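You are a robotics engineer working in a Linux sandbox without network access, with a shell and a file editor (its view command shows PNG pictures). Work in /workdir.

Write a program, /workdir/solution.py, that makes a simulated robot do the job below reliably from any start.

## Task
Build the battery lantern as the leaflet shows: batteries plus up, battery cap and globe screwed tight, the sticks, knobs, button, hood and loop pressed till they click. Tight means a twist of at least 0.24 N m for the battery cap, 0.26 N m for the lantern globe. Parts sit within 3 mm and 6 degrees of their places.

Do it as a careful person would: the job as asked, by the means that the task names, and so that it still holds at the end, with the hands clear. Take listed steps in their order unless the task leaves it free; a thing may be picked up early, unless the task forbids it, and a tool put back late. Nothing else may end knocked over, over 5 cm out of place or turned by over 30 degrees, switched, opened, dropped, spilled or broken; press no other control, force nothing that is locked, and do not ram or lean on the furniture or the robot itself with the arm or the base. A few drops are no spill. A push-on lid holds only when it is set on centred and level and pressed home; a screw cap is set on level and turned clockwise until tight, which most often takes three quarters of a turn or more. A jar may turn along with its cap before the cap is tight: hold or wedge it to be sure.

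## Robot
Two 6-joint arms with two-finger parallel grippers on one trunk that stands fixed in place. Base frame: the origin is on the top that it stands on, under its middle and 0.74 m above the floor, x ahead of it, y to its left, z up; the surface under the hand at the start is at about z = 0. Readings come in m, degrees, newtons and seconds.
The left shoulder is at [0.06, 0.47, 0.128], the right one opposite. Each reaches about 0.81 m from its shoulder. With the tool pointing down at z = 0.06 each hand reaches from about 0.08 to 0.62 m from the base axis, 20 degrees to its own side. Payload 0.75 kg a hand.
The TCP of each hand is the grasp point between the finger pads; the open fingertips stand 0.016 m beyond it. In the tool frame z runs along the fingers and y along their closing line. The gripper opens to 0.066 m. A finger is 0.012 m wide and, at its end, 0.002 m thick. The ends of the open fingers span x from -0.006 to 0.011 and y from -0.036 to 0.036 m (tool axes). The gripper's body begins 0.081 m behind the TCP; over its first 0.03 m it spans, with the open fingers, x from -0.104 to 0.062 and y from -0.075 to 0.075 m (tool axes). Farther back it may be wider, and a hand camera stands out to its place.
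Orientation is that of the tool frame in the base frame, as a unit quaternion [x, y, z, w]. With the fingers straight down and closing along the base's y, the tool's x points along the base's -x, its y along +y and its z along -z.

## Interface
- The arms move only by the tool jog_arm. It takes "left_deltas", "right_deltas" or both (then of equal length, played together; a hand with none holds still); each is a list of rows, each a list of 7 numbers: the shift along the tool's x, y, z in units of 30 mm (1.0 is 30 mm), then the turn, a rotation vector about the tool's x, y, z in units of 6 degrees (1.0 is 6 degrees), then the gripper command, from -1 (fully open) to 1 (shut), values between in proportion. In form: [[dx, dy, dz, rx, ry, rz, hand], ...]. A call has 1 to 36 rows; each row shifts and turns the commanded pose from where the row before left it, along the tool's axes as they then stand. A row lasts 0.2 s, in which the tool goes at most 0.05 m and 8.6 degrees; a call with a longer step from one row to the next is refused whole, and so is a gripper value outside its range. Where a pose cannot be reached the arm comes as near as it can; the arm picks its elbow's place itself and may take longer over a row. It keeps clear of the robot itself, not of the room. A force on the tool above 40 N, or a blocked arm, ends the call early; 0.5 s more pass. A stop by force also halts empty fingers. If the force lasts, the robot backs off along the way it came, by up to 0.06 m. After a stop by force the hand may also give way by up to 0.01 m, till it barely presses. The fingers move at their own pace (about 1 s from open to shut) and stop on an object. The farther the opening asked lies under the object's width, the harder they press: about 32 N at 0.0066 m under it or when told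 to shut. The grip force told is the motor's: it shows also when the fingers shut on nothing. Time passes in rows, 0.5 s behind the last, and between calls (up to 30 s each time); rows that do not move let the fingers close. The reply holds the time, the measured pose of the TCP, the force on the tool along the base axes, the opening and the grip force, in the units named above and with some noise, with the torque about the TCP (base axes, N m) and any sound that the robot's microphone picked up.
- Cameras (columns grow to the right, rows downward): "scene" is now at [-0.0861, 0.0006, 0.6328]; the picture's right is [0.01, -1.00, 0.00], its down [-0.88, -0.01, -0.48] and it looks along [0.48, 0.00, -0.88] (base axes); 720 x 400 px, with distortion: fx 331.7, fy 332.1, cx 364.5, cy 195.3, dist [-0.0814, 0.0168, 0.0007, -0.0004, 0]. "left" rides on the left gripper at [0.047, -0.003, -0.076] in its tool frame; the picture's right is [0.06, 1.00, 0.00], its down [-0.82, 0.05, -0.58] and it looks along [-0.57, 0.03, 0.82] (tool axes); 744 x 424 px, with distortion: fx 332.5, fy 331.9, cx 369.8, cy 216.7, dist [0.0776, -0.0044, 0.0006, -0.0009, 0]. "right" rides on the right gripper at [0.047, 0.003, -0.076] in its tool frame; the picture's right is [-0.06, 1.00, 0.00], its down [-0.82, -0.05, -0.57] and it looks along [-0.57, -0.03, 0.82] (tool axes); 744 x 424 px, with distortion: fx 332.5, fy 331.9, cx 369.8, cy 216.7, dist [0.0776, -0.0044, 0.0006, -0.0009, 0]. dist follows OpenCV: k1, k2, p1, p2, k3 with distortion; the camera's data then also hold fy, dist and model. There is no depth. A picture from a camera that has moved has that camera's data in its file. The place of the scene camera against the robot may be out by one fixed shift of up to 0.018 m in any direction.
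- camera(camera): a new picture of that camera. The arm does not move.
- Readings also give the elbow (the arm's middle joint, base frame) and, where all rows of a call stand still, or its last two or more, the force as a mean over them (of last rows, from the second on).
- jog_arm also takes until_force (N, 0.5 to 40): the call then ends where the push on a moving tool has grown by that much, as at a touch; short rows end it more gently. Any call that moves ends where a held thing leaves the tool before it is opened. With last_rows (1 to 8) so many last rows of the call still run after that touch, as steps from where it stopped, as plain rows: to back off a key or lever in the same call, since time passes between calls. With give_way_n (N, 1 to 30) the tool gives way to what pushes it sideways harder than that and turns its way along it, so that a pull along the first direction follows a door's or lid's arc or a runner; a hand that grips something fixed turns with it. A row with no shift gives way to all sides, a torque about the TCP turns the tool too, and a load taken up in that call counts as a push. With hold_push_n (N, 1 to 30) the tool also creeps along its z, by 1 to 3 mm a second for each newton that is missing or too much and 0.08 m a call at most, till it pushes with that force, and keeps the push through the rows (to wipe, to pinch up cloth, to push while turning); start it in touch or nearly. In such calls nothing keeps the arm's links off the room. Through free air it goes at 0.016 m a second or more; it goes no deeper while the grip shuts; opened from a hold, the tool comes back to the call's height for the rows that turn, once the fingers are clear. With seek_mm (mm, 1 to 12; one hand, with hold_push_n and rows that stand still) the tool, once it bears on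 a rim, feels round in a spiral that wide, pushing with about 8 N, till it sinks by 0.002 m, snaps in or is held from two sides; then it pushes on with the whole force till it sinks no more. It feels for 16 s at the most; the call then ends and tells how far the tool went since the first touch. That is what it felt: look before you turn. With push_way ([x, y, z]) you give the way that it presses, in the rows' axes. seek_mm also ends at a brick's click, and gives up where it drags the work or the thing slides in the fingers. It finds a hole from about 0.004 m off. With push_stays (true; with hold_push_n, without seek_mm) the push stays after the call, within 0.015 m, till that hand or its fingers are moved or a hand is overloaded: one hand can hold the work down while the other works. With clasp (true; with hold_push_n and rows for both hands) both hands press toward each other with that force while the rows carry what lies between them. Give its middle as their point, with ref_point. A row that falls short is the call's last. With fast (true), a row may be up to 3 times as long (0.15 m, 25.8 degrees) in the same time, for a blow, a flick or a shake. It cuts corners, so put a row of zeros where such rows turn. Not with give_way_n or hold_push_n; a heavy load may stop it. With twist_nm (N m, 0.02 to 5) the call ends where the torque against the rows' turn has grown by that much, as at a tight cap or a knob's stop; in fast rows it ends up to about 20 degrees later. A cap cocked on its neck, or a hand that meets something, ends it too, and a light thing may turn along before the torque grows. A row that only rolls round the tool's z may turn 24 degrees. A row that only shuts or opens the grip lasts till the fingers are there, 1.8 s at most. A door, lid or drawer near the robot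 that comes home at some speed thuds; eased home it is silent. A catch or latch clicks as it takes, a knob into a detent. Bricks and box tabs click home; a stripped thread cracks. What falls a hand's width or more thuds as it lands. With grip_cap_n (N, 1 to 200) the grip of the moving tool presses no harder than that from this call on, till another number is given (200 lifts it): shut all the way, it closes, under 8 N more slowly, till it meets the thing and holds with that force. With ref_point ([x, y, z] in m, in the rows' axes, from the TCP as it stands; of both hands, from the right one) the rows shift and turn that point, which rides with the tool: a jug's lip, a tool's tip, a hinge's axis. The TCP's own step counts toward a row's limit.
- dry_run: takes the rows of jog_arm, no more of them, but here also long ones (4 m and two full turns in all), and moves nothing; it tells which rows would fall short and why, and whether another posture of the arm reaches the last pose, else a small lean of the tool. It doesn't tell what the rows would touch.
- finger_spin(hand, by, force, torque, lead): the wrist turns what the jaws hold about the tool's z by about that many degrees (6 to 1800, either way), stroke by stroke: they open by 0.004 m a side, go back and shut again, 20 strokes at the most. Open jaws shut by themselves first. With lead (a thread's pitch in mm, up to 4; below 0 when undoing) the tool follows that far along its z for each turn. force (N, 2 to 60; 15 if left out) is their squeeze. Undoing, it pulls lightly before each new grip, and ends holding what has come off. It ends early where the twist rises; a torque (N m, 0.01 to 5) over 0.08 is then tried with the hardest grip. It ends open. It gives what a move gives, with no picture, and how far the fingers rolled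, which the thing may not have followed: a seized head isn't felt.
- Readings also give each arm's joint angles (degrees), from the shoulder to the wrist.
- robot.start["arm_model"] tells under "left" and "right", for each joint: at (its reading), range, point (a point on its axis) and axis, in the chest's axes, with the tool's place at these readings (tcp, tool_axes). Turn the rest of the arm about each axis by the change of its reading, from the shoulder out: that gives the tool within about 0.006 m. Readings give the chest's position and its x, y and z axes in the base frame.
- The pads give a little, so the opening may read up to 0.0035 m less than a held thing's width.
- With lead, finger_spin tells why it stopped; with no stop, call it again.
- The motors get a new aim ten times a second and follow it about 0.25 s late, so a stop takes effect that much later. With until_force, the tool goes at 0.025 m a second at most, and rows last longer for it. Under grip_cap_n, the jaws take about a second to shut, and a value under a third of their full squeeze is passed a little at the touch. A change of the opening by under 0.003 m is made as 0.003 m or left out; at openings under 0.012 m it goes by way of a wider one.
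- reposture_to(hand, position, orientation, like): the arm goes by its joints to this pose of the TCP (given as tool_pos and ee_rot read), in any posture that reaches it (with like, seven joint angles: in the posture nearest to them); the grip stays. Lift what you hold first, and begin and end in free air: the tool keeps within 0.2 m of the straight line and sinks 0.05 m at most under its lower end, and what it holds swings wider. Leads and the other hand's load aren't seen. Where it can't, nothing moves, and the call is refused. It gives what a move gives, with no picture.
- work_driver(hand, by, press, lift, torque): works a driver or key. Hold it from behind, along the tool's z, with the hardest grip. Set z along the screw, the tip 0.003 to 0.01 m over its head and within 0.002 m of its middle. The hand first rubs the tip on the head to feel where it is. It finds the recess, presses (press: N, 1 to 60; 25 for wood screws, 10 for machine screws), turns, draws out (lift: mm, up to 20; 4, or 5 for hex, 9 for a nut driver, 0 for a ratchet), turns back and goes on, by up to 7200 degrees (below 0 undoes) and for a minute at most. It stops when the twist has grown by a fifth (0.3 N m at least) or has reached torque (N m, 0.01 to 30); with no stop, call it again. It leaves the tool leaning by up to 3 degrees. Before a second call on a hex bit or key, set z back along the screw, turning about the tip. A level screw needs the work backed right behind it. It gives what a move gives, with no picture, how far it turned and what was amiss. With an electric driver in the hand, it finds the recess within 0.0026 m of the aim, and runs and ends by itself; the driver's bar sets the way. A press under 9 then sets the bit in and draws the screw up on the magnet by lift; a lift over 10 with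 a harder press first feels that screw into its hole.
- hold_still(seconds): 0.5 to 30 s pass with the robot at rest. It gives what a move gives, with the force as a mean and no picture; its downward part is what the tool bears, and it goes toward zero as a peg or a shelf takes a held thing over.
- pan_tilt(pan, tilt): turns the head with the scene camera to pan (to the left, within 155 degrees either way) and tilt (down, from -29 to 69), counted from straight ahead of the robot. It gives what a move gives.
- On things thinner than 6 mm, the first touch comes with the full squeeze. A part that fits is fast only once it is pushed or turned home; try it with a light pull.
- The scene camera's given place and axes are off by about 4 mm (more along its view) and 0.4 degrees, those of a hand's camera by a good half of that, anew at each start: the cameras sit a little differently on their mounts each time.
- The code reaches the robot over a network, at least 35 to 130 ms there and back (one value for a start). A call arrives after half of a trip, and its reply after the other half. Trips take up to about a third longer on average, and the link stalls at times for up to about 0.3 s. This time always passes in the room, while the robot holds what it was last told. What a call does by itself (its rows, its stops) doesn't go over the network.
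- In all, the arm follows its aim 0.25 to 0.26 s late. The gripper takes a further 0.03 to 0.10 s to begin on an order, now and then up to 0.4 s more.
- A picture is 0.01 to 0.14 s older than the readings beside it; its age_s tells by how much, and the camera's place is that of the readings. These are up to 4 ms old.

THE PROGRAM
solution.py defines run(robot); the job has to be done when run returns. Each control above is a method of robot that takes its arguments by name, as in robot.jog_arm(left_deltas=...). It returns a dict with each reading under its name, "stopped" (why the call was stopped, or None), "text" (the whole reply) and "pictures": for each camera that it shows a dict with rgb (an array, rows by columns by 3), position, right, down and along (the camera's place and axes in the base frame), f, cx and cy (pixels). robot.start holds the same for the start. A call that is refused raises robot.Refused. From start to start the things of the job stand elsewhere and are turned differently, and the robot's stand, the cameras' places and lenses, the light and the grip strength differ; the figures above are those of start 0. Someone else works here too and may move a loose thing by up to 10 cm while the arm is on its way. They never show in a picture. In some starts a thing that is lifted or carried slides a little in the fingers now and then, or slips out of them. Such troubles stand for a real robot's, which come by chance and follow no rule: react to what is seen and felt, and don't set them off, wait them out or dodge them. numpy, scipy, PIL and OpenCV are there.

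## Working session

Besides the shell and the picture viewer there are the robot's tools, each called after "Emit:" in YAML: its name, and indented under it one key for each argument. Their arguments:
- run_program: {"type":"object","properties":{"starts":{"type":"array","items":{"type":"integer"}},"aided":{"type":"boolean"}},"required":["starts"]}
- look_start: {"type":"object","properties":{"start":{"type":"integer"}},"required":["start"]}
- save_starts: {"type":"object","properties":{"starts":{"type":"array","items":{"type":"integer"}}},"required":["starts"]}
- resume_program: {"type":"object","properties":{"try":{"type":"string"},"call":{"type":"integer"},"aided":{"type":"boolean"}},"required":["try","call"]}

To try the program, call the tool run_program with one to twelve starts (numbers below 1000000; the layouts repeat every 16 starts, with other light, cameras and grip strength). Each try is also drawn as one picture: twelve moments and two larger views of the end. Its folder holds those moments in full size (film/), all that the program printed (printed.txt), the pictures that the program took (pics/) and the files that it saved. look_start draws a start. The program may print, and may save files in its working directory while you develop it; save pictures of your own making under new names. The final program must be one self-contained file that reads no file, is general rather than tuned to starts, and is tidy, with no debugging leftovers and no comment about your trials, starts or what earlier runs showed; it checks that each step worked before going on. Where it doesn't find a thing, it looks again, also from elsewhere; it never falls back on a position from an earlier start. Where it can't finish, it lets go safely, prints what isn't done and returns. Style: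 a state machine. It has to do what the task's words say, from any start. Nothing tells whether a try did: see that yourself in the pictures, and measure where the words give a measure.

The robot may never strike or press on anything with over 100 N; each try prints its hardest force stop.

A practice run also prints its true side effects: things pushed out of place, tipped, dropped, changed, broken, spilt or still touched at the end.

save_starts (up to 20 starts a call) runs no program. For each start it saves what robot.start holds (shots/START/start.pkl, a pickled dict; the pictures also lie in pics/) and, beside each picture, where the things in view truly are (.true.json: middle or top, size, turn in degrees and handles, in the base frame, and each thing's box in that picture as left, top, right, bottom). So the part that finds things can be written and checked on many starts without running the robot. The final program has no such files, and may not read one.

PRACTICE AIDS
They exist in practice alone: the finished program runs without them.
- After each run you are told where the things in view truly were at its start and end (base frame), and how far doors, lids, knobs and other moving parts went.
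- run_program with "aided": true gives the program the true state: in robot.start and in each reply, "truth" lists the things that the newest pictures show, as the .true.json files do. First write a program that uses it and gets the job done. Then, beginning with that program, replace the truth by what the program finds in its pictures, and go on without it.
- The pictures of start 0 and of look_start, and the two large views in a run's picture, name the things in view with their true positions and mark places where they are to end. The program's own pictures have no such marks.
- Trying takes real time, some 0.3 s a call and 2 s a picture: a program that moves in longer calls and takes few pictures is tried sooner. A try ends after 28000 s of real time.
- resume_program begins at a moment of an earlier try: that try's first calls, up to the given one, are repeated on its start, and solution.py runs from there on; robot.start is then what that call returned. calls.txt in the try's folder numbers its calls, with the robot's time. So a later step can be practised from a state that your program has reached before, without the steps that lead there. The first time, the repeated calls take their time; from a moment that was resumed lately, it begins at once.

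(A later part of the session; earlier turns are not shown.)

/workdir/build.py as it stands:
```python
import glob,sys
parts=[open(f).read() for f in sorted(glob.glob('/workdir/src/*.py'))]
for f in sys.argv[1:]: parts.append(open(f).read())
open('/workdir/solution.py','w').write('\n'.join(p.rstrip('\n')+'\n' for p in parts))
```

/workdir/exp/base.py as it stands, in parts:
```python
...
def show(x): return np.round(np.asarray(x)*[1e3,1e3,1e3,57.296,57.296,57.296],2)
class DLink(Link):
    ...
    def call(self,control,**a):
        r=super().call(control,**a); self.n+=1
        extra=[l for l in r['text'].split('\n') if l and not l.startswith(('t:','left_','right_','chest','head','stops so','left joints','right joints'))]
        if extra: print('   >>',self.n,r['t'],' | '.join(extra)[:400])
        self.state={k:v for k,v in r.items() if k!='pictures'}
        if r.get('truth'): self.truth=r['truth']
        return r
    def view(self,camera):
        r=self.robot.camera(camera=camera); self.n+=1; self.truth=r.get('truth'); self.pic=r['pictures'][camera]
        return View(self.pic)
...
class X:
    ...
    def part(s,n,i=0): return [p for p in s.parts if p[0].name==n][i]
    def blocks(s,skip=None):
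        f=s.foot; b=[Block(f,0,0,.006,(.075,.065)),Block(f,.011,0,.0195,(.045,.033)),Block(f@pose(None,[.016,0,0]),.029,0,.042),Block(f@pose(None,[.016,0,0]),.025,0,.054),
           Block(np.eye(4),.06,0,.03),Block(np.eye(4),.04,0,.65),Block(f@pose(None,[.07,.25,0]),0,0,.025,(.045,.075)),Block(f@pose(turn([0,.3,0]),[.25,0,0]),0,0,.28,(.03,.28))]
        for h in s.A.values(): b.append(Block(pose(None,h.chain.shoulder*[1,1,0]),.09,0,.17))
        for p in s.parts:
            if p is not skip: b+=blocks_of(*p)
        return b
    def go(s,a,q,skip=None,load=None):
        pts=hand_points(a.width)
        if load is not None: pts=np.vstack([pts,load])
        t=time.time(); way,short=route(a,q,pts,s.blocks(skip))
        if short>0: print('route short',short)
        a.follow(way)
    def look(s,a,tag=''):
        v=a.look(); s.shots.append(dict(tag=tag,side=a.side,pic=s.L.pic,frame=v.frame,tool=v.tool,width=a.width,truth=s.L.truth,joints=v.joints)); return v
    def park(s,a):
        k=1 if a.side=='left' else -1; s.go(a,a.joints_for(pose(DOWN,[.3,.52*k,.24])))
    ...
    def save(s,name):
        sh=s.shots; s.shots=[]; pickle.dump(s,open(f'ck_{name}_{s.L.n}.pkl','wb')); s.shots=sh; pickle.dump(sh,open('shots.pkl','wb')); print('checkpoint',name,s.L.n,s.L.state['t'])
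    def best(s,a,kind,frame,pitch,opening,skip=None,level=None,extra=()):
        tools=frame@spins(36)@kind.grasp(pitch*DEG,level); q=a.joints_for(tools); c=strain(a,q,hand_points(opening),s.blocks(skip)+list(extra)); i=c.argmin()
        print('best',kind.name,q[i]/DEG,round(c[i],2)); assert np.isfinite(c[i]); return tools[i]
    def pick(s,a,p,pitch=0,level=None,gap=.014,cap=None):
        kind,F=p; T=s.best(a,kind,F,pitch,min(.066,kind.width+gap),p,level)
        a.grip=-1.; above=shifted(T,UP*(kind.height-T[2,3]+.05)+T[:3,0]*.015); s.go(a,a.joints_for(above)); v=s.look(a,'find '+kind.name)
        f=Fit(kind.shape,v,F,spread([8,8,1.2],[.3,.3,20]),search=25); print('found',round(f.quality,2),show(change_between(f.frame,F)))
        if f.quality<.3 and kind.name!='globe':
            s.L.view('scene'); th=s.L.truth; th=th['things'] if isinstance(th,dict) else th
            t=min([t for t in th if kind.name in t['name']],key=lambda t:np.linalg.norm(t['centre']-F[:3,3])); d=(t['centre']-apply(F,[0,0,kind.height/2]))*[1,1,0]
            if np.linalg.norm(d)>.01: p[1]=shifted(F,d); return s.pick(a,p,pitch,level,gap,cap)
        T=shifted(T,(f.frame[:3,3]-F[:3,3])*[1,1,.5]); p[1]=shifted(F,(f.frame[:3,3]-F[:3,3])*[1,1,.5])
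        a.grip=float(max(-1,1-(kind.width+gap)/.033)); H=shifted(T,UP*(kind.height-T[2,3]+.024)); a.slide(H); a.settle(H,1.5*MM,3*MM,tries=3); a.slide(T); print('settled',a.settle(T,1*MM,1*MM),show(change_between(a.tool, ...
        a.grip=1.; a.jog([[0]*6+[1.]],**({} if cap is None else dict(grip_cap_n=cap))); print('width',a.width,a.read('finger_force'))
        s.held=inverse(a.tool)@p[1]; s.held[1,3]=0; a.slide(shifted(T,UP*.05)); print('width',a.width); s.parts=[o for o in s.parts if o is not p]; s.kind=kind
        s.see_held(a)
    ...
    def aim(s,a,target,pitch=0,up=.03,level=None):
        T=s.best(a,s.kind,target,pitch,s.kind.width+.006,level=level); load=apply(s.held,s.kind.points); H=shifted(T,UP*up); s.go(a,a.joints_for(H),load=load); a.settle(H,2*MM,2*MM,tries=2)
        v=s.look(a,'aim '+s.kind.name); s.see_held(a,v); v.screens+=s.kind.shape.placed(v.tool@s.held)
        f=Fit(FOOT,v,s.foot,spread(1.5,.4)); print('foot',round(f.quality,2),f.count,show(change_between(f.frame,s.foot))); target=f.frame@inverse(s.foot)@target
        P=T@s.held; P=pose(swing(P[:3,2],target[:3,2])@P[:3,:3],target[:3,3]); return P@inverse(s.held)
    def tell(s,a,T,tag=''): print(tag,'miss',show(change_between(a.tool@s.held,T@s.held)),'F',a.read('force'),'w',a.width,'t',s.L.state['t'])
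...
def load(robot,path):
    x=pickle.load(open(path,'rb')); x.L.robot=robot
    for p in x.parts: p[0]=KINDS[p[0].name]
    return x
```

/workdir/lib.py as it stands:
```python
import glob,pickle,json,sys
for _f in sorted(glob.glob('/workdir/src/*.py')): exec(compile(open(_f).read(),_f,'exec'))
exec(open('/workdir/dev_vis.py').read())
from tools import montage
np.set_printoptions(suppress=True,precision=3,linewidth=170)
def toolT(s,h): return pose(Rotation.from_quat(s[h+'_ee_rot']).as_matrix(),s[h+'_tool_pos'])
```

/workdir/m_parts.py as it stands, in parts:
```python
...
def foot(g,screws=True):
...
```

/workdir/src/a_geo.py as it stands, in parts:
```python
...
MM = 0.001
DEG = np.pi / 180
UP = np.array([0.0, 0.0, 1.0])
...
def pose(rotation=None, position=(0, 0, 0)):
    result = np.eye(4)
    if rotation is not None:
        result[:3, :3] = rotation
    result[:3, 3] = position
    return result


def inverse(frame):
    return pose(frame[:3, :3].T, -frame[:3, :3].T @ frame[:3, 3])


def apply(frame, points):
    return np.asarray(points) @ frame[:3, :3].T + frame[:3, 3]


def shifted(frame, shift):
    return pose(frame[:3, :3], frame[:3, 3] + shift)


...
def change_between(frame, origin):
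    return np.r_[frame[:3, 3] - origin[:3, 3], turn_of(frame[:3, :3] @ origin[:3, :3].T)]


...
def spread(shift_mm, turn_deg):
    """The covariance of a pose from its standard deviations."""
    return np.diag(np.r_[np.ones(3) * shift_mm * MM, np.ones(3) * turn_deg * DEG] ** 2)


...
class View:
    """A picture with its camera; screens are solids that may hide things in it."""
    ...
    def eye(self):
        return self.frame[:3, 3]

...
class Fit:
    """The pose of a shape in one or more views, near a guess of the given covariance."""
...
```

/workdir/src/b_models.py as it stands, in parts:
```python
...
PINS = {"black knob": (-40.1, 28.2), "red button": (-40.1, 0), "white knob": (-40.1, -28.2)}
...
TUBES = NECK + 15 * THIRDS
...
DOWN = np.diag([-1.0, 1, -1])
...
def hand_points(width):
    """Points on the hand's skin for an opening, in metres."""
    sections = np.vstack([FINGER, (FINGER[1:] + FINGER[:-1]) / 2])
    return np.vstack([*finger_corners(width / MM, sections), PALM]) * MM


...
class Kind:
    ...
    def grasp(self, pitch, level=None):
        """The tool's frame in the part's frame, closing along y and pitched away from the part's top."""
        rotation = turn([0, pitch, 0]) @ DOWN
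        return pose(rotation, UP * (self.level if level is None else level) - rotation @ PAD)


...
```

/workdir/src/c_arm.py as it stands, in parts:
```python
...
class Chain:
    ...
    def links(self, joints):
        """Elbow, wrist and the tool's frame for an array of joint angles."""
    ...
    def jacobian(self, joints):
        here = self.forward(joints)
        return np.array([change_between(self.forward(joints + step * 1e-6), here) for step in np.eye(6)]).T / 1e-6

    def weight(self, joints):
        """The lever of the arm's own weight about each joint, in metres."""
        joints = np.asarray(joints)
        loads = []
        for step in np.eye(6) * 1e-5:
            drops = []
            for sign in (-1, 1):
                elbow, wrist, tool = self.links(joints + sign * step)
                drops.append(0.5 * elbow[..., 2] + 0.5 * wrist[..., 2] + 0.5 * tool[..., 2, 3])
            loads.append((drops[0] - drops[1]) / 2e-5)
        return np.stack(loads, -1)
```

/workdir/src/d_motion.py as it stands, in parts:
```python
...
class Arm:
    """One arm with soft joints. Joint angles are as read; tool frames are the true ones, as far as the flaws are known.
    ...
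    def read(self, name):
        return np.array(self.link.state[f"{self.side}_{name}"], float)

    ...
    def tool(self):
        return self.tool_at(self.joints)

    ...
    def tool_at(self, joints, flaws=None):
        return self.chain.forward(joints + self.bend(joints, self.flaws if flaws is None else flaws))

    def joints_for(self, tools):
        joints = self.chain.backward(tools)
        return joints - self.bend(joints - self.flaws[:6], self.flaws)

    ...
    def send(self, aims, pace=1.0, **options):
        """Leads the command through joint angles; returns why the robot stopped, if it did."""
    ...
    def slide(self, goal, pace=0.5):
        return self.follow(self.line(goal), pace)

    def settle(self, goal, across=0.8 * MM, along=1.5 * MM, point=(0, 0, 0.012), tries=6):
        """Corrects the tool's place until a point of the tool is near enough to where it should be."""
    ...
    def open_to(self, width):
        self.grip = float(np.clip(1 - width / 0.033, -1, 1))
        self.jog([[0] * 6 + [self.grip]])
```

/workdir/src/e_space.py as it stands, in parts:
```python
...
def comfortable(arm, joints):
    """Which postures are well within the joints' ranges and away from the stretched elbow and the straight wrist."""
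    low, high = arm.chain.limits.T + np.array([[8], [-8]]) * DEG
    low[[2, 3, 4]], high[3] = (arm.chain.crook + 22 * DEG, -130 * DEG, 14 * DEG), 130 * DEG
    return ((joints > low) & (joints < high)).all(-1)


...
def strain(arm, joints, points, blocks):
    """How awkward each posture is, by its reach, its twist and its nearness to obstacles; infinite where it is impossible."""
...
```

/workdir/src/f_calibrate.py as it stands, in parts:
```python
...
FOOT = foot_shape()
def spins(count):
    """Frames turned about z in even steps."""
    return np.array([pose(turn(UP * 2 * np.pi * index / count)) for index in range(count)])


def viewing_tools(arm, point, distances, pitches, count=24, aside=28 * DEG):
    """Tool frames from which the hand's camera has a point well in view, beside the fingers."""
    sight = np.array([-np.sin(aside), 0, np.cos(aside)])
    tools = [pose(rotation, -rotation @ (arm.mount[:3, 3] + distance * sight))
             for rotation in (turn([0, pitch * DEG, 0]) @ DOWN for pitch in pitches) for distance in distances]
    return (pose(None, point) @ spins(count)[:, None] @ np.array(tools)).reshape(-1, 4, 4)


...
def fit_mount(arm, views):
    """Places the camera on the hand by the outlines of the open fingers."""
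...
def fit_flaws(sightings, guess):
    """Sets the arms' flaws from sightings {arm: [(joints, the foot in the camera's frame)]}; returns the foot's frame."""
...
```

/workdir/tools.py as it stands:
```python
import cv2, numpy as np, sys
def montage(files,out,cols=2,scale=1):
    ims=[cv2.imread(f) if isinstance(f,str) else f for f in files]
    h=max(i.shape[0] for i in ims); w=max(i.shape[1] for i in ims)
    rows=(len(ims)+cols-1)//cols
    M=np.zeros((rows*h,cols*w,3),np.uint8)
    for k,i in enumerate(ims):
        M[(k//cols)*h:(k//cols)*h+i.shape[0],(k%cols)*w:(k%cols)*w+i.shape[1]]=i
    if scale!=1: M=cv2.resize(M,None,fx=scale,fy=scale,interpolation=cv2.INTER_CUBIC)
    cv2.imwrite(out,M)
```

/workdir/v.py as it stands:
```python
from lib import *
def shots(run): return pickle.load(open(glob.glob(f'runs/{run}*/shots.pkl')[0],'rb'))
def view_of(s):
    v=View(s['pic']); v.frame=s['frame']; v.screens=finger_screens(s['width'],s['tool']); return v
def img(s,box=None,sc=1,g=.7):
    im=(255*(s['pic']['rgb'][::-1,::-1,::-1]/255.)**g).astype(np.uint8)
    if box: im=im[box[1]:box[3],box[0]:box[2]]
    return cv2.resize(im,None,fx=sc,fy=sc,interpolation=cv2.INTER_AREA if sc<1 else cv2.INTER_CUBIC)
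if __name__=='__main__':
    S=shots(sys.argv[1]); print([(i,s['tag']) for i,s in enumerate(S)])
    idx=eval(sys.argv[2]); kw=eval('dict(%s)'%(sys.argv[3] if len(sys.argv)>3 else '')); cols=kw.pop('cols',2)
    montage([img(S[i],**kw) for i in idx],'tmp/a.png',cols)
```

View /workdir/tmp/a.png

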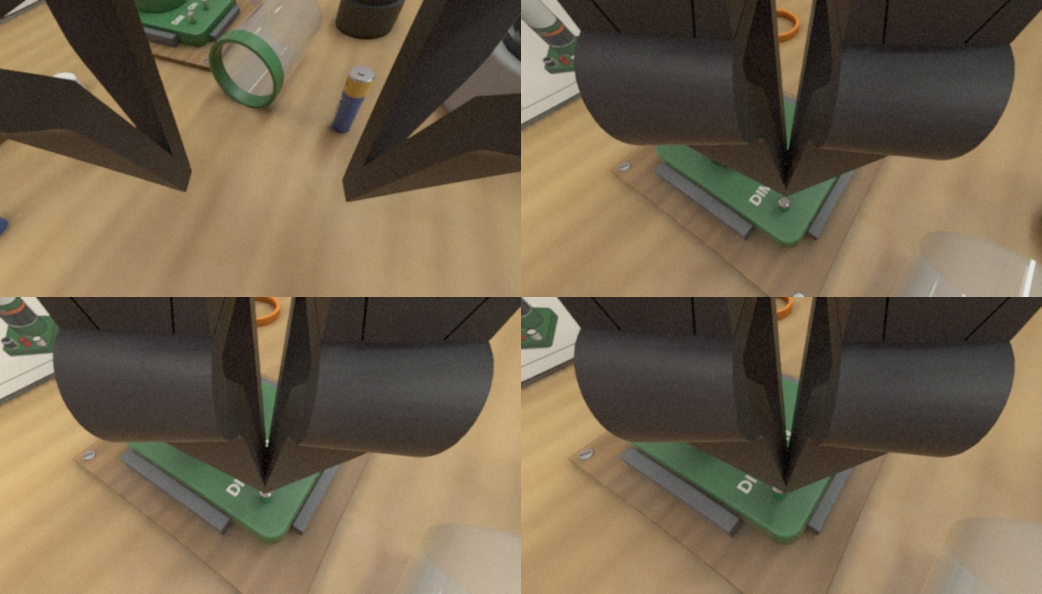

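```bash
cd /workdir; cat >> src/d_motion.py <<'E'
    def press(self, goal, force, point=(0, 0, 0.012), rest=2):
        """Aims so far beyond a tool frame that the joints' springs give a force at a point of the tool."""
        joints = self.joints_for(goal)
        torques = self.chain.jacobian(joints).T @ np.r_[force, np.cross(goal[:3, :3] @ point, force)]
        wind = torques / self.STIFFNESS
        return self.send([joints + wind + np.clip(2 * wind, -self.PLAY, self.PLAY) - self.droop] * rest, 0.15)
E
sed -i 's/^    FINE = .*/&\n    STIFFNESS = np.array([90, 440, 300, 22, 78, 22])/' src/d_motion.py
cat > exp/e3.py <<'E'
def run(robot):
    x=load(robot,'/workdir/runs/010_start0/ck_cal_32.pkl')
    a=x.A['left']; log=[]
    def rec(T,tag):
        x.L.call('hold_still',seconds=.8); x.tell(a,T,tag); log.append((a.aim+a.droop-a.joints,a.chain.jacobian(a.joints).T@np.r_[a.read('mean force'),a.read('torque')]))
    for n in('black knob','red button','white knob'):
        x.pick(a,x.part(n)); 
        T=x.aim(a,x.foot@pose(None,np.r_[PINS[n],20.5]*MM)); H=shifted(T,UP*.012); a.slide(H); a.settle(H,point=x.held[:3,3]); x.tell(a,T)
        a.slide(T); x.tell(a,T)
        for F in(4,8,12,16,20,25):
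            k=a.press(T,-UP*F); snap='snap' in x.L.state['text']; rec(T,F)
            if k or (snap and n!='black knob'): break
        if n!='white knob':
            for F in((4,0),(8,0),(-4,0),(-8,0),(0,4),(0,8),(0,-4),(0,-8),(0,0)):
                a.press(T,np.r_[F,-12]); rec(T,F)
        a.press(T,UP*0); a.open_to(x.kind.width+.008); a.slide(shifted(a.tool,UP*.05)); a.open_to(.066); x.look(a,'after')
    x.save('knobs'); pickle.dump(log,open('log.pkl','wb'))
    for i in range(3):
        x.pick(a,x.part('battery')); T=x.aim(a,x.foot@pose(None,np.r_[TUBES[[2,0,1][i]],22]*MM),up=.05); H=shifted(T,UP*.037); a.slide(H); a.settle(H,point=x.held[:3,3]); x.tell(a,T)
        for z in(.02,.005,-.003,-.008): a.slide(shifted(T,UP*z)); x.tell(a,T,z)
        x.look(a,'in'); a.open_to(x.kind.width+.006); a.slide(shifted(a.tool,UP*.05)); a.open_to(.066); x.look(a,'after')
    x.park(a); x.L.view('scene'); x.save('batteries')
E
python build.py exp/base.py exp/e3.py
```

```text
(no output)
```

Emit:
resume_program:
  try: "runs/010_start0"
  call: 32
  aided: true

```text
start 0: the program crashed; ended at 272 s after 140 calls; force stops 0; side effects: lan cell1 is still touched; picture: runs/012_start0/film.png
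truly, at the start (base frame, m): battery middle [0.265, 0.136, 0.025], turned -92.0 degrees; battery middle [0.117, 0.061, 0.025], turned 13.0 degrees; battery middle [0.287, 0.203, 0.025], turned -106.0 degrees; seal ring middle [0.407, -0.18, 0.004], turned -34.0 degrees; reflector cap middle [0.273, -0.155, 0.01], turned -167.0 degrees; battery cap middle [0.121, -0.089, 0.023], turned -106.0 degrees; led stick middle [0.407, 0.268, 0.044], turned -90.0 degrees; led stick middle [0.407, 0.22, 0.044], turned -90.0 degrees; led stick middle [0.407, 0.172, 0.044], turned -90.0 degrees; lantern globe middle [0.189, 0.02, 0.028], turned -8.0 degrees; lantern hood middle [0.329, -0.369, 0.019], turned 7.0 degrees; carry loop middle [0.088, 0.31, 0.006], turned 2.0 degrees; black knob middle [0.153, 0.135, 0.008], turned 168.0 degrees; red button middle [0.344, 0.369, 0.008], turned -72.0 degrees; white knob middle [0.334, 0.102, 0.008], turned 27.0 degrees; lantern foot middle [0.315, -0.03, 0.03], turned -90.0 degrees
truly, at the end (base frame, m): battery middle [0.266, 0.135, 0.075], turned -93.0 degrees; battery middle [0.117, 0.061, 0.025], turned 13.0 degrees; battery middle [0.287, 0.203, 0.025], turned -106.0 degrees; seal ring middle [0.407, -0.18, 0.004], turned -34.0 degrees; reflector cap middle [0.273, -0.155, 0.01], turned -167.0 degrees; battery cap middle [0.121, -0.089, 0.023], turned -106.0 degrees; led stick middle [0.407, 0.268, 0.044], turned -90.0 degrees; led stick middle [0.407, 0.22, 0.044], turned -90.0 degrees; led stick middle [0.407, 0.172, 0.044], turned -90.0 degrees; lantern globe middle [0.189, 0.02, 0.028], turned -8.0 degrees; lantern hood middle [0.329, -0.369, 0.019], turned 7.0 degrees; carry loop middle [0.088, 0.31, 0.006], turned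 2.0 degrees; black knob middle [0.275, -0.001, 0.028], turned -164.0 degrees; red button middle [0.275, -0.029, 0.028], turned -68.0 degrees; white knob middle [0.274, -0.057, 0.029], turned 12.0 degrees; lantern foot middle [0.315, -0.029, 0.03], turned -90.0 degrees
 0.01 -1.52  0.39] [ 2.63 -0.03 20.68]
foot 0.82 142 [ 0.8  -0.95 -0.18  0.03 -0.36  0.11]
 miss [ 0.17 -0.25 12.5  -0.05 -0.31 -0.19] F [ 1.4 -3.9  0.3] w 0.0178 t 239.1
 miss [ 0.19 -2.35 10.65 -0.87 -0.36 -0.1 ] F [ 0.7 -1.5  5. ] w 0.0175 t 240.3
4 miss [ 0.75 -1.93  7.47 -0.56 -0.28 -0.1 ] F [-0.8  1.2 11.9] w 0.0175 t 243.0
8 miss [ 0.77 -0.88  3.87 -0.44 -0.08  0.05] F [-1.4  0.7 11.7] w 0.0175 t 245.3
12 miss [ 0.87 -0.89  3.79 -0.19 -0.09  0.05] F [ 0.2  0.  15.5] w 0.0175 t 247.6
16 miss [ 0.89 -0.95  3.78 -0.34 -0.14  0.05] F [ 0.  -1.1 18.7] w 0.0175 t 249.9
20 miss [ 0.86 -0.83  3.68 -0.3  -0.29 -0.11] F [-1.6  0.9 18.5] w 0.0175 t 252.2
25 miss [ 0.89 -0.65  3.48 -0.36 -0.39 -0.12] F [-0.1  0.7 21.4] w 0.0175 t 254.5
checkpoint knobs 163 260.9
best battery [-58.61  14.28 104.63  -0.73  60.85   3.83] 0.0
found 0.87 [ 1.91  1.75  0.09  0.03 -0.16  0.04]
settled True [-0.65 -0.62 -0.38 -0.19  0.16  0.34]
width 0.0127 32.1
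width 0.0127
held 0.91 70 [ 0.25  0.25 -0.38 -0.23 -0.23 -2.28] [ 2.5   0.25 57.06]
best battery [-62.87  52.97  33.34  -0.73  93.58 117.45] 1.94
Traceback (most recent call last):
  File "solution.py", line 1000, in run
    x.pick(a,x.part('battery')); T=x.aim(a,x.foot@pose(None,np.r_[TUBES[[2,0,1][i]],22]*MM),up=.05); H=shifted(T,UP*.037); a.slide(H); a.settle(H,point=x.held[:3,3]); x.tell(a,T)
                                   ~~~~~^^^^^^^^^^^^^^^^^^^^^^^^^^^^^^^^^^^^^^^^^^^^^^^^^^^^^^^^^^^
  File "solution.py", line 968, in aim
    T=s.best(a,s.kind,target,pitch,s.kind.width+.006,level=level); load=apply(s.held,s.kind.points); H=shifted(T,UP*up); s.go(a,a.joints_for(H),load=load); a.settle(H,2*MM,2*MM,tries=2)
                                                                                                                         ~~~~^^^^^^^^^^^^^^^^^^^^^^^^^^^^^
  File "solution.py", line 925, in go
    t=time.time(); way,short=route(a,q,pts,s.blocks(skip))
                             ~~~~~^^^^^^^^^^^^^^^^^^^^^^^^
  File "solution.py", line 804, in route
    dense = np.vstack([np.linspace(a, b, int(abs(b - a) @ [30, 30, 20, 12, 12, 6]) + 2) for a, b in zip(corners, corners[1:])])
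                                         ~~~^^^^^^^^^^^^^^^^^^^^^^^^^^^^^^^^^^^^^^
ValueError: cannot convert float NaN to integer
```

```bash
cd /workdir; head -60 runs/012_start0/printed.txt | grep -v "^best\|^width\|^found\|^settled" | cut -c1-120; cat > t12.py <<'E'
from lib import *
log=pickle.load(open('runs/012_start0/log.pkl','rb')); D=np.array([l[0] for l in log]); T=np.array([l[1] for l in log])
for j in range(5):
    A=np.c_[T[:,j],np.ones(len(T))]; c=np.linalg.lstsq(A,D[:,j],rcond=None)[0]; print(j,'K',1/c[0],'off deg',c[1]/DEG,'res',(D[:,j]-A@c).std()/DEG,'range',T[:,j].min(),T[:,j].max())
print(np.c_[D[:15,:5]/DEG,T[:15,:5]].round(2))
E
python t12.py
```

```text
held 0.86 48 [-0.77  0.05  0.51  0.   -1.55  0.23] [ 2.5   0.05 21.22]
held 0.86 48 [ 0.2   0.04 -0.09 -0.03  0.07 -1.07] [ 2.7   0.09 21.13]
foot 0.67 61 [-0.13 -0.07  0.46 -0.23 -0.01 -0.08]
 miss [ 0.52 -0.12 12.94  0.09 -0.05 -0.25] F [1.2 1.  0.2] w 0.0178 t 114.8
 miss [ 0.18 -0.2   0.02 -0.17 -0.03 -0.28] F [0.5 0.1 3. ] w 0.0178 t 115.9
4 miss [ 0.17 -0.01 -0.09 -0.17 -0.03 -0.12] F [ 0.1 -1.4  5. ] w 0.0178 t 118.4
8 miss [ 0.19  0.03 -0.08 -0.07 -0.09 -0.12] F [-0.5  0.   7.3] w 0.0178 t 120.7
12 miss [ 0.2   0.12 -0.18 -0.08 -0.35 -0.28] F [ 1.2 -2.2 10.3] w 0.0178 t 123.0
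16 miss [ 0.19  0.12 -0.28 -0.08 -0.35 -0.12] F [ 0.3 -1.8 13.1] w 0.0178 t 125.3
   >> 63 126.3 heard: snap
20 miss [ 0.09  0.02 -1.38 -0.08 -0.35 -0.03] F [ 0.7 -2.6 13.2] w 0.0178 t 127.6
25 miss [-0.01  0.01 -1.38 -0.08 -0.35 -0.03] F [ 0.8 -3.5 17.1] w 0.0178 t 129.9
(4, 0) miss [ 0.17  0.12 -1.35  0.19 -0.78 -0.39] F [-4.2 -3.7  8.4] w 0.0178 t 132.8
(8, 0) miss [ 1.6   0.08 -1.42  0.38 -1.81 -0.97] F [-7.9 -5.8 10.7] w 0.0178 t 135.5
(-4, 0) miss [ 0.59  0.23 -1.7  -0.35  0.34  0.39] F [ 7.8 -4.   7.4] w 0.0175 t 139.4
(-8, 0) miss [-0.38  0.07 -1.81 -0.49  1.21  1.07] F [10.7 -2.4  9.5] w 0.0175 t 142.2
(0, 4) miss [-0.18  0.25 -1.95  0.27 -0.42 -0.13] F [ 1.  -9.2 10.6] w 0.0175 t 145.7
(0, 8) miss [-0.08  0.35 -1.95  0.27 -0.42 -0.13] F [ -0.2 -13.2   6.1] w 0.0175 t 148.2
(0, -4) miss [-0.19  0.07 -1.97  0.05  0.11  0.14] F [ 2.   1.6 11.2] w 0.0175 t 151.3
(0, -8) miss [-0.44 -1.55 -2.21 -0.55  0.45  0.39] F [ 1.4  5.4 10.6] w 0.0175 t 153.8
(0, 0) miss [-0.43  0.19 -2.07  0.09 -0.05  0.03] F [ 2.  -2.2  9.9] w 0.0175 t 156.5
held 0.85 50 [ 0.1  -0.03 -0.02 -0.06 -0.68 -0.83] [ 3.58 -0.03 21.15]
held 0.84 49 [ 0.09 -0.03 -0.26 -0.03 -0.96 -1.22] [ 3.67 -0.06 20.89]
foot 0.67 187 [ 0.02  0.25  0.01 -0.1  -0.21  0.2 ]
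 miss [-0.43 -0.24 11.96 -0.06  0.02  0.07] F [ 0.2  2.2 -1. ] w 0.0139 t 184.0
 miss [-0.53 -0.37  3.14 -0.42 -0.02  0.16] F [-0.7  1.6 -0.3] w 0.0139 t 185.2
4 miss [-0.17 -0.5   1.84 -0.21 -0.18  0.16] F [-0.6  0.3  5.9] w 0.0139 t 187.9
   >> 108 188.8 heard: snap
8 miss [-0.11 -0.24  0.95 -0.08 -0.09  0.16] F [-0.7  0.4  9.3] w 0.0139 t 190.2
(4, 0) miss [ 1.15 -0.09  0.85  0.27 -0.73 -0.32] F [-6.2  0.2 11. ] w 0.0139 t 193.1
(8, 0) miss [ 1.45 -0.07  0.84  0.55 -1.71 -0.91] F [-10.3  -1.   12.8] w 0.0139 t 195.8
(-4, 0) miss [-0.69 -0.25  0.47 -0.11  0.39  0.28] F [ 3.9  1.3 11. ] w 0.0139 t 199.7
(-8, 0) miss [-0.95 -0.34  0.48 -0.53  1.28  0.98] F [10.3  0.1 10.9] w 0.0139 t 202.4
(0, 4) miss [-0.64  0.24  0.35  0.12 -0.24  0.02] F [-1.4 -3.7  9.6] w 0.0139 t 206.1
(0, 8) miss [-0.53  0.31  0.26  0.31 -0.5  -0.2 ] F [-1.9 -9.1 11.8] w 0.0139 t 208.6
(0, -4) miss [-0.81 -0.91  0.35 -0.27  0.18  0.16] F [ 0.5  3.7 12.5] w 0.0139 t 211.7
(0, -8) miss [-0.82 -1.43  0.35 -0.56  0.47  0.39] F [ 0.9  7.8 12.8] w 0.0139 t 214.2
(0, 0) miss [-0.72 -1.33  0.24 -0.31 -0.04  0.16] F [-0.2 -0.6 11.6] w 0.0139 t 216.9
held 0.63 47 [ 0.06  0.03 -0.72  0.03 -0.5   0.33] [ 2.54  0.03 20.94]
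held 0.75 47 [ 0.1  -0.06 -0.26  0.01 -1.52  0.39] [ 2.63 -0.03 20.68]
0 K -92.53699750614373 off deg -0.05464887585937688 res 0.135575910711457 range -5.443350134147348 5.026122733795852
1 K -333.0213101241174 off deg 0.48115498638561555 res 0.2239436460017845 range -11.989567038235036 -3.242089654805283
2 K -263.9888491411422 off deg 0.26252847022537346 res 0.32037613254627006 range -6.155974241268032 -1.565287722039897
3 K -48.81045080763997 off deg -0.07202438128601442 res 0.12040096783540888 range -2.229660865270218 2.017466325708905
4 K -86.45506714565234 off deg -0.086122546567381 res 0.21544127296900212 range -2.52902522924814 1.4757213348197404
[[-0.03  0.93  0.43  0.15  0.24  0.12 -3.36 -2.31  0.01 -0.41]
 [ 0.    1.26  0.75  0.17  0.11 -0.27 -4.36 -2.69 -0.16 -0.28]
 [ 0.1   1.65  0.74 -0.03  0.31 -0.14 -5.86 -3.79 -0.01 -0.49]
 [ 0.09  1.91  0.95  0.01  0.29 -0.42 -6.87 -4.09 -0.23 -0.26]
 [ 0.11  2.11  1.09  0.05  0.42 -0.1  -7.51 -4.9  -0.1  -0.67]
 [ 0.12  2.45  1.35  0.1   0.39 -0.11 -9.23 -6.16 -0.12 -0.92]
 [ 1.74  1.49  0.66  1.38  0.01 -2.54 -4.28 -2.74 -1.22 -0.34]
 [ 3.25  1.55  0.39  2.25  0.09 -5.   -5.86 -3.75 -2.17 -0.38]
 [-1.69  1.52  0.8  -1.5   0.92  2.93 -4.36 -3.98  1.21 -1.44]
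 [-3.17  1.39  1.12 -2.54  0.87  4.8  -5.38 -4.45  2.02 -1.34]
 [ 0.99  1.4   1.13  0.66  0.91 -1.42 -6.32 -5.56 -0.74 -1.75]
 [ 1.52  1.45  1.31  1.57  1.48 -2.51 -4.94 -5.58 -1.26 -2.53]
 [-0.79  1.25  0.81 -0.86 -0.57  1.51 -5.86 -3.02  0.69  0.3 ]
 [-1.47  1.23  0.52 -1.18 -0.68  2.36 -4.82 -1.57  1.05  1.  ]
 [ 0.07  1.36  0.88  0.18  0.18  0.03 -5.69 -3.87 -0.16 -0.61]]
```

```bash
cd /workdir; grep -A16 "best white" runs/012_start0/printed.txt | cut -c1-120| head -24; python v.py 012 "[1,2,3,4,7,8,10,11,12]" "box=(230,130,510,380),sc=1.2,cols=3"
```

```text
best white knob [-53.46  28.72  89.23  -0.73  61.86  -0.01] 3.22
found 0.84 [ 1.85  1.43 -0.08 -0.05 -0.01 -0.  ]
settled True [ 0.18 -0.52  0.26 -0.13 -0.19  0.02]
width 0.0178 31.7
width 0.0178
held 0.63 47 [ 0.06  0.03 -0.72  0.03 -0.5   0.33] [ 2.54  0.03 20.94]
best white knob [-67.66  51.97  42.62  -0.73  85.3   -7.33] 4.08
held 0.75 47 [ 0.1  -0.06 -0.26  0.01 -1.52  0.39] [ 2.63 -0.03 20.68]
foot 0.82 142 [ 0.8  -0.95 -0.18  0.03 -0.36  0.11]
 miss [ 0.17 -0.25 12.5  -0.05 -0.31 -0.19] F [ 1.4 -3.9  0.3] w 0.0178 t 239.1
 miss [ 0.19 -2.35 10.65 -0.87 -0.36 -0.1 ] F [ 0.7 -1.5  5. ] w 0.0175 t 240.3
4 miss [ 0.75 -1.93  7.47 -0.56 -0.28 -0.1 ] F [-0.8  1.2 11.9] w 0.0175 t 243.0
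8 miss [ 0.77 -0.88  3.87 -0.44 -0.08  0.05] F [-1.4  0.7 11.7] w 0.0175 t 245.3
12 miss [ 0.87 -0.89  3.79 -0.19 -0.09  0.05] F [ 0.2  0.  15.5] w 0.0175 t 247.6
16 miss [ 0.89 -0.95  3.78 -0.34 -0.14  0.05] F [ 0.  -1.1 18.7] w 0.0175 t 249.9
20 miss [ 0.86 -0.83  3.68 -0.3  -0.29 -0.11] F [-1.6  0.9 18.5] w 0.0175 t 252.2
25 miss [ 0.89 -0.65  3.48 -0.36 -0.39 -0.12] F [-0.1  0.7 21.4] w 0.0175 t 254.5
checkpoint knobs 163 260.9
best battery [-58.61  14.28 104.63  -0.73  60.85   3.83] 0.0
found 0.87 [ 1.91  1.75  0.09  0.03 -0.16  0.04]
settled True [-0.65 -0.62 -0.38 -0.19  0.16  0.34]
width 0.0127 32.1
width 0.0127
[(0, 'find black knob'), (1, 'find black knob'), (2, 'held black knob'), (3, 'aim black knob'), (4, 'after'), (5, 'find red button'), (6, 'held red button'), (7, 'aim red button'), (8, 'after'), (9, 'find white knob'), (10, 'held white knob'), (11, 'aim white knob'), (12, 'after')]
```

View /workdir/tmp/a.png

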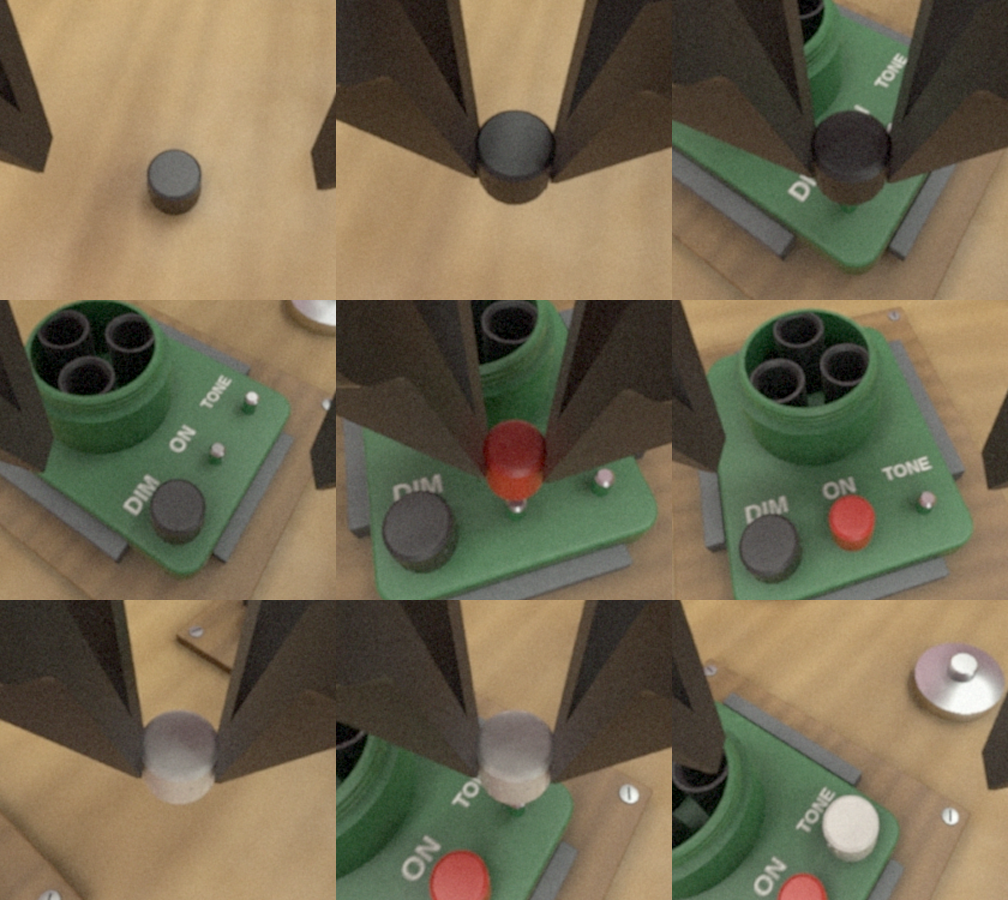

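```bash
cd /workdir
cat > t13.py <<'E'
from v import *
st=pickle.load(open('shots/0/start.pkl','rb'))
class L: state=st
A={h:Arm(L,h) for h in('left','right')}
S=[s for s in shots('010') if s['tag']=='foot']+[s for s in shots('012')+shots('011') if s['tag']=='after']
for h,a in A.items(): fit_mount(a,[View(s['pic']) for s in S if s['side']==h])
foot=pose(None,[.317,-.028,0]); sight={a:[] for a in A.values()}; fits=[]
for s in S:
    v=view_of(s); f=Fit(FOOT,v,foot,spread(10,3),search=30,scales=(8,6,5,4,3,2,1.5,1,1)); s['X']=inverse(v.frame)@f.frame; s['f']=f
    if s['tag']=='foot': sight[A[s['side']]].append((s['joints'],s['X']))
foot=fit_flaws(sight,foot)
for s in S:
    a=A[s['side']]; print(s['side'],s['tag'],(s['joints']/DEG).round(0),'d',round(np.linalg.norm(s['X'][:3,3])*1e3),round(s['f'].quality,2),s['f'].count,show(change_between(a.tool_at(s['joints'])@a.mount@s['X'],foot)),show(np.sqrt(np.diag(s['f'].covariance)))[:3])
print(foot[:3,3],[a.flaws/DEG for a in A.values()])
pickle.dump(S,open('tmp/s.pkl','wb'),protocol=4) if 0 else None
E
python t13.py
```

```text
left foot [-79.  35.  48.  35.  90. 104.] d 310 0.88 432 [ 0.06  0.13 -1.01 -0.04 -0.09 -0.07] [0.11 0.1  0.31]
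left foot [-77.  34.  59.  35.  81.  99.] d 257 0.9 432 [-0.23 -0.1  -0.83 -0.03 -0.04 -0.12] [0.08 0.08 0.21]
left foot [-45.   4. 105. -22.  55.  55.] d 303 0.76 384 [ 0.33 -0.61 -0.76  0.44  0.01  0.03] [0.1  0.33 0.23]
left foot [-65.  -4. 114.   3.  45.  -7.] d 303 0.71 308 [ 0.5  -0.38 -0.08  0.45  0.03 -0.02] [0.36 0.5  0.33]
left foot [-83.   7. 101.  23.  59. -63.] d 301 0.74 320 [ 0.25 -0.45 -0.    0.37  0.36 -0.02] [0.49 0.31 0.32]
left foot [-49.  50.  37. -35.  98. -83.] d 214 0.96 396 [ 0.19  0.14 -0.27  0.    0.1   0.02] [0.07 0.07 0.16]
left foot [ -55.   15.   79.  -23.   58. -137.] d 305 0.9 431 [-0.04 -0.1  -1.16 -0.14  0.15  0.  ] [0.09 0.1  0.3 ]
right foot [  71.    7.   90.  -28.   58. -129.] d 306 0.9 431 [-0.09  0.41 -0.76  0.1   0.15  0.16] [0.1  0.09 0.29]
right foot [ 76.  41.  36. -36. 109. -85.] d 299 0.91 431 [ 0.21 -0.02 -0.84  0.12  0.09  0.04] [0.09 0.09 0.28]
right foot [  38.   44.   47.   24.   98. -110.] d 250 0.74 291 [-0.84  0.08 -0.5   0.18 -0.09 -0.04] [0.25 0.22 0.18]
right foot [  23.   -1.  133.   64.   47. -113.] d 292 0.64 378 [-0.04  1.01 -0.28 -0.33 -0.05 -0.46] [0.11 0.53 0.13]
right foot [ 81.  -4. 115. -25.  55.  63.] d 297 0.77 321 [ 0.7   0.33 -0.21 -0.17  0.22  0.02] [0.42 0.28 0.28]
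right foot [ 44.  40.  39.  36. 109.  83.] d 307 0.97 416 [-0.05 -0.78 -0.77  0.02  0.08  0.15] [0.1  0.09 0.31]
right foot [ 49.   6.  91.  26.  57. 130.] d 306 0.91 431 [ 0.2  -0.04 -1.39  0.07  0.07  0.12] [0.09 0.1  0.3 ]
left after [-65.  37.  61.  -1.  84.  -5.] d 192 0.8 269 [ 0.7  -0.85 -1.25 -0.36 -0.3  -0.01] [0.14 0.17 0.2 ]
left after [-66.  43.  49.  -1.  88. -46.] d 187 0.78 324 [ 0.6  -0.47 -0.61  0.18 -0.24  0.24] [0.13 0.09 0.16]
left after [-68.  61.  14.  -0. 107.  -7.] d 187 0.76 261 [ 0.63 -0.53  0.06 -0.2  -0.28 -0.02] [0.12 0.07 0.15]
left after [-66.  37.  64.  -1.  81.  -6.] d 182 0.74 259 [ 0.61 -0.93 -1.47 -0.36 -0.23  0.03] [0.12 0.15 0.17]
left after [-66.  44.  50.  -2.  87. -45.] d 175 0.74 324 [ 0.98 -0.72 -0.29  0.    0.26  0.52] [0.14 0.09 0.14]
left after [-67.  58.  21.  -1. 102.  -7.] d 181 0.76 238 [ 0.87 -0.86  0.19  0.06 -0.17  0.15] [0.11 0.07 0.14]
[ 0.317 -0.028  0.   ] [array([ 0.114,  0.413,  0.131,  0.728,  0.059, -0.336, -0.447, -0.519, -1.878]), array([-0.79 ,  0.58 , -0.438,  2.194, -0.105, -2.982, -0.328,  0.165, -0.681])]
```

```bash
cd /workdir; grep -n "260.9\|261\.\|254.5" runs/012_start0/calls.txt; tail -3 runs/012_start0/calls.txt; python - <<'E'
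p='src/c_arm.py'; s=open(p).read()
i=s.index('    def weight(')
s=s[:i]+'''    def weight(self, joints):
        """The lever of the arm's own weight about each joint, in metres."""
        elbow, wrist, tool = self.links(np.asarray(joints)[..., None, :] + np.eye(7, 6, -1) * 1e-6)
        heights = (elbow[..., 2] + wrist[..., 2] + tool[..., 2, 3]) / 2
        return (heights[..., :1] - heights[..., 1:]) / 1e-6
'''
open(p,'w').write(s)
p='src/d_motion.py'; s=open(p).read()
s=s.replace("[90, 440, 300, 22, 78, 22]","[92, 330, 260, 49, 86, 30]").replace('''self.grip])

    def press''','''self.grip])

    def press''').replace("self.grip])\n\n    def press","self.grip])\n\n    def press")
open(p,'w').write(s)
p='src/e_space.py'; s=open(p).read()
s+='''

def stance(arm, tools, opening, blocks, lift):
    """The least awkward of some tool frames that can also be left straight upward, and its cost."""
    above = tools.copy()
    above[:, 2, 3] += lift
    tilts = np.arccos(np.clip(-tools[:, 2, 2], -1, 1))
    joints = arm.joints_for(tools)
    joints[~comfortable(arm, arm.joints_for(above)) | (tilts > 62 * DEG)] = np.nan
    costs = strain(arm, joints, hand_points(opening), blocks) + (tilts / (22 * DEG)) ** 2
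    return tools[costs.argmin()], costs.min()
'''
open(p,'w').write(s)
p='exp/base.py'; s=open(p).read()
i=s.index("    def best("); j=s.index("    def pick(")
s=s[:i]+'''    def best(s,a,kind,frame,pitch,opening,skip=None,level=None,lift=.06):
        T,c=stance(a,frame@spins(36)@kind.grasp(pitch*DEG,level),opening,s.blocks(skip),lift); print('best',kind.name,a.joints_for(T)/DEG,round(c,2)); assert np.isfinite(c); return T
    def plan(s,p,target,level=None,lift=.06):
        out=[]; kind=p[0]
        for a in s.A.values():
            for pitch in range(-60,61,10):
                G=spins(36)@kind.grasp(pitch*DEG,level)
                out.append((stance(a,p[1]@G,min(.066,kind.width+.014),s.blocks(p),.06)[1]+stance(a,target@G,kind.width+.006,s.blocks(p),lift)[1],a.side,pitch))
        out.sort(); print('plan',kind.name,[(round(c,1),b,d) for c,b,d in out[:3]]); return s.A[out[0][1]],out[0][2]
'''+s[j:]
s=s.replace("above=shifted(T,UP*(kind.height-T[2,3]+.05)+T[:3,0]*.015); s.go(a,a.joints_for(above))","q=a.joints_for(viewing_tools(a,apply(F,[0,0,kind.height/2]),(.15+kind.height/3,.18+kind.height/3),(-40,-30,-20,-10,0,10,20),aside=22*DEG)); c=strain(a,q,hand_points(.066),s.blocks())+np.nan_to_num(((q-a.joints_for(T))**2).sum(1))*5; s.go(a,q[c.argmin()])")
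s=s.replace("H=shifted(T,UP*(kind.height-T[2,3]+.024)); a.slide(H)","H=shifted(T,UP*(apply(F,kind.points)[:,2].max()-T[2,3]+.024)); s.go(a,a.joints_for(H))")
s=s.replace("if extra: print(","if 'snap' in r['text'] and not hasattr(self,'kk'): self.kk=1; print({k:v for k,v in r.items() if not k.startswith(('left_','right_','text','pictures','truth'))})\n        if extra: print(")
s=s.replace("T=s.best(a,s.kind,target,pitch,s.kind.width+.006,level=level)","T=s.best(a,s.kind,target,pitch,s.kind.width+.006,level=level,lift=up+.005)")
open(p,'w').write(s)
E
cat > exp/e3.py <<'E'
def run(robot):
    x=load(robot,'/workdir/runs/012_start0/ck_knobs_163.pkl')
    a=x.A['left']
    top=x.foot@pose(None,np.r_[PINS['white knob'],35]*MM); T,c=stance(a,top@spins(36)@pose(DOWN,-DOWN@np.array([.0027,0,.016])),.004,x.blocks(),.02); a.grip=1-.004/.033
    x.go(a,a.joints_for(shifted(T,UP*.015))); a.settle(shifted(T,UP*.01)); 
    for F in(10,15,20,25,30):
        k=a.press(T,-UP*F,rest=4); print(F,show(change_between(a.tool,T)),a.read('force'))
        if k or 'snap' in x.L.state['text']: break
    a.slide(shifted(T,UP*.02))
    for i in range(3):
        p=x.part('battery'); G=x.foot@pose(None,np.r_[TUBES[[2,0,1][i]],22]*MM); a,pitch=x.plan(p,G)
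        x.pick(a,p,pitch); T=x.aim(a,G,pitch,up=.05); H=shifted(T,UP*.039); a.slide(H); a.settle(H,point=x.held[:3,3]); x.tell(a,T)
        for z in(.02,.005,-.003,-.008): a.slide(shifted(T,UP*z)); x.tell(a,T,z)
        x.look(a,'in'); a.open_to(x.kind.width+.006); a.slide(shifted(a.tool,UP*.03)); a.open_to(.066); x.look(a,'after')
    x.park(a); x.L.view('scene'); x.save('batteries')
E
python build.py exp/base.py exp/e3.py
```

```text
158:158 254.5 s hold_still
162:162 260.9 s jog_arm
163:163 260.9 s camera
170 270.1 s jog_arm
171 271.8 s jog_arm
172 271.9 s camera
```

Emit:
resume_program:
  try: "runs/012_start0"
  call: 163
  aided: true

```text
start 0: the program ran to its end; ended at 394 s after 104 calls; force stops 0; side effects: none; picture: runs/013_start0/film.png
truly, at the start (base frame, m): battery middle [0.265, 0.136, 0.025], turned -92.0 degrees; battery middle [0.117, 0.061, 0.025], turned 13.0 degrees; battery middle [0.287, 0.203, 0.025], turned -106.0 degrees; seal ring middle [0.407, -0.18, 0.004], turned -34.0 degrees; reflector cap middle [0.273, -0.155, 0.01], turned -167.0 degrees; battery cap middle [0.121, -0.089, 0.023], turned -106.0 degrees; led stick middle [0.407, 0.268, 0.044], turned -90.0 degrees; led stick middle [0.407, 0.22, 0.044], turned -90.0 degrees; led stick middle [0.407, 0.172, 0.044], turned -90.0 degrees; lantern globe middle [0.189, 0.02, 0.028], turned -8.0 degrees; lantern hood middle [0.329, -0.369, 0.019], turned 7.0 degrees; carry loop middle [0.088, 0.31, 0.006], turned 2.0 degrees; black knob middle [0.153, 0.135, 0.008], turned 168.0 degrees; red button middle [0.344, 0.369, 0.008], turned -72.0 degrees; white knob middle [0.334, 0.102, 0.008], turned 27.0 degrees; lantern foot middle [0.315, -0.03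, 0.03], turned -90.0 degrees
truly, at the end (base frame, m): battery middle [0.324, -0.044, 0.045], turned -90.0 degrees; battery middle [0.117, 0.061, 0.025], turned 13.0 degrees; battery middle [0.324, -0.018, 0.045], turned -118.0 degrees; seal ring middle [0.407, -0.18, 0.004], turned -34.0 degrees; reflector cap middle [0.273, -0.155, 0.01], turned -167.0 degrees; battery cap middle [0.121, -0.089, 0.023], turned -106.0 degrees; led stick middle [0.407, 0.268, 0.044], turned -90.0 degrees; led stick middle [0.407, 0.22, 0.044], turned -90.0 degrees; led stick middle [0.407, 0.172, 0.044], turned -90.0 degrees; lantern globe middle [0.189, 0.02, 0.028], turned -8.0 degrees; lantern hood middle [0.329, -0.369, 0.019], turned 7.0 degrees; carry loop middle [0.088, 0.31, 0.006], turned 2.0 degrees; black knob middle [0.276, -0.002, 0.028], turned -165.0 degrees; red button middle [0.275, -0.03, 0.028], turned -69.0 degrees; white knob middle [0.275, -0.058, 0.028], turned 12.0 degrees; insert leaflet middle [0.564, 0.77, 0.133], turned -90.0 degrees
08  0.32 -0.01  0.03  0.07]
   >> 220 335.2 right hand out of reach, approached as far as the arm can: row 19 (row 19: joint 5 at its end (1 is at the shoulder); short by 0.005 m and 0.0 degrees)
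 miss [-295.71 -179.56  173.52    3.72   -2.05   -7.1 ] F [-0.4  1.7  1.8] w 0.0 t 342.3
   >> 227 347.2 right hand out of reach, approached as far as the arm can: row 21 (row 21: joint 5 at its end (1 is at the shoulder); short by 0.008 m and 0.0 degrees)
0.02 miss [-190.9  -165.76  287.33    8.87   -9.3    -4.94] F [-0.7 -1.6 -2.9] w 0.0 t 347.2
   >> 228 348.0 right hand out of reach, approached as far as the arm can: row 1 (row 1: joint 5 at its end (1 is at the shoulder); short by 0.01 m and 1.0 degrees)
0.005 miss [-197.95 -161.12  284.83    8.67   -9.24   -4.95] F [ 1.2 -1.5 -2.3] w 0.0 t 348.0
   >> 229 348.9 right hand out of reach, approached as far as the arm can: row 1 (row 1: joint 5 at its end (1 is at the shoulder); short by 0.016 m and 1.0 degrees)
-0.003 miss [-198.01 -159.23  283.88    8.57   -9.54   -4.96] F [ 0.5 -1.7 -2.7] w 0.0 t 348.9
   >> 230 349.7 right hand out of reach, approached as far as the arm can: row 1 (row 1: joint 5 at its end (1 is at the shoulder); short by 0.019 m and 1.0 degrees)
-0.008 miss [-197.81 -156.75  285.1     8.72   -9.6    -4.94] F [ 0.2 -2.1 -4.1] w 0.0 t 349.7
   >> 233 351.5 right hand out of reach, approached as far as the arm can: row 1 (row 1: joint 5 at its end (1 is at the shoulder); short by 0.018 m and 2.0 degrees)
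plan battery [(np.float64(0.6), 'left', 0), (np.float64(0.9), 'left', -10), (np.float64(1.2), 'left', 10)]
best battery [-49.74   7.5  114.42  -0.73  57.81  -3.29] 0.0
found 0.67 [ 1.8   1.26 -0.12  0.04 -0.07 -0.02]
settled True [ 0.18 -0.29  0.59 -0.03 -0.03  0.16]
width 0.0125 32.2
width 0.0125
held 0.83 72 [ 0.1  -0.18 -0.45 -0.06 -0.04 -0.09] [ 3.2  -0.18 58.14]
best battery [-61.39  45.62  47.21  -0.73  87.06  -1.06] 0.54
held 0.34 75 [-1.19 -0.09  0.41  0.08 -1.85  4.44] [ 2.01 -0.27 58.55]
foot 0.72 229 [ 1.06 -1.22 -0.47  0.36  0.07 -0.09]
 miss [ 0.7  -0.43 43.51 -0.25 -0.36 -0.11] F [-0.3 -1.   0.4] w 0.0125 t 379.2
0.02 miss [-2.    2.7  12.58  0.51  0.26 -0.19] F [ 0.6 -2.3 -1.1] w 0.0125 t 380.6
0.005 miss [-0.49  0.47  7.65  0.1   0.22  0.11] F [ 1.6 -1.2  0.9] w 0.0125 t 381.9
-0.003 miss [-0.21  0.57 -1.25  0.08 -0.03 -0.08] F [-2.   2.1  0. ] w 0.0125 t 383.1
-0.008 miss [-0.12  0.08 -1.39 -0.29 -0.22  0.07] F [-2.3  3.4  5.7] w 0.0125 t 384.2
checkpoint batteries 267 394.3
```

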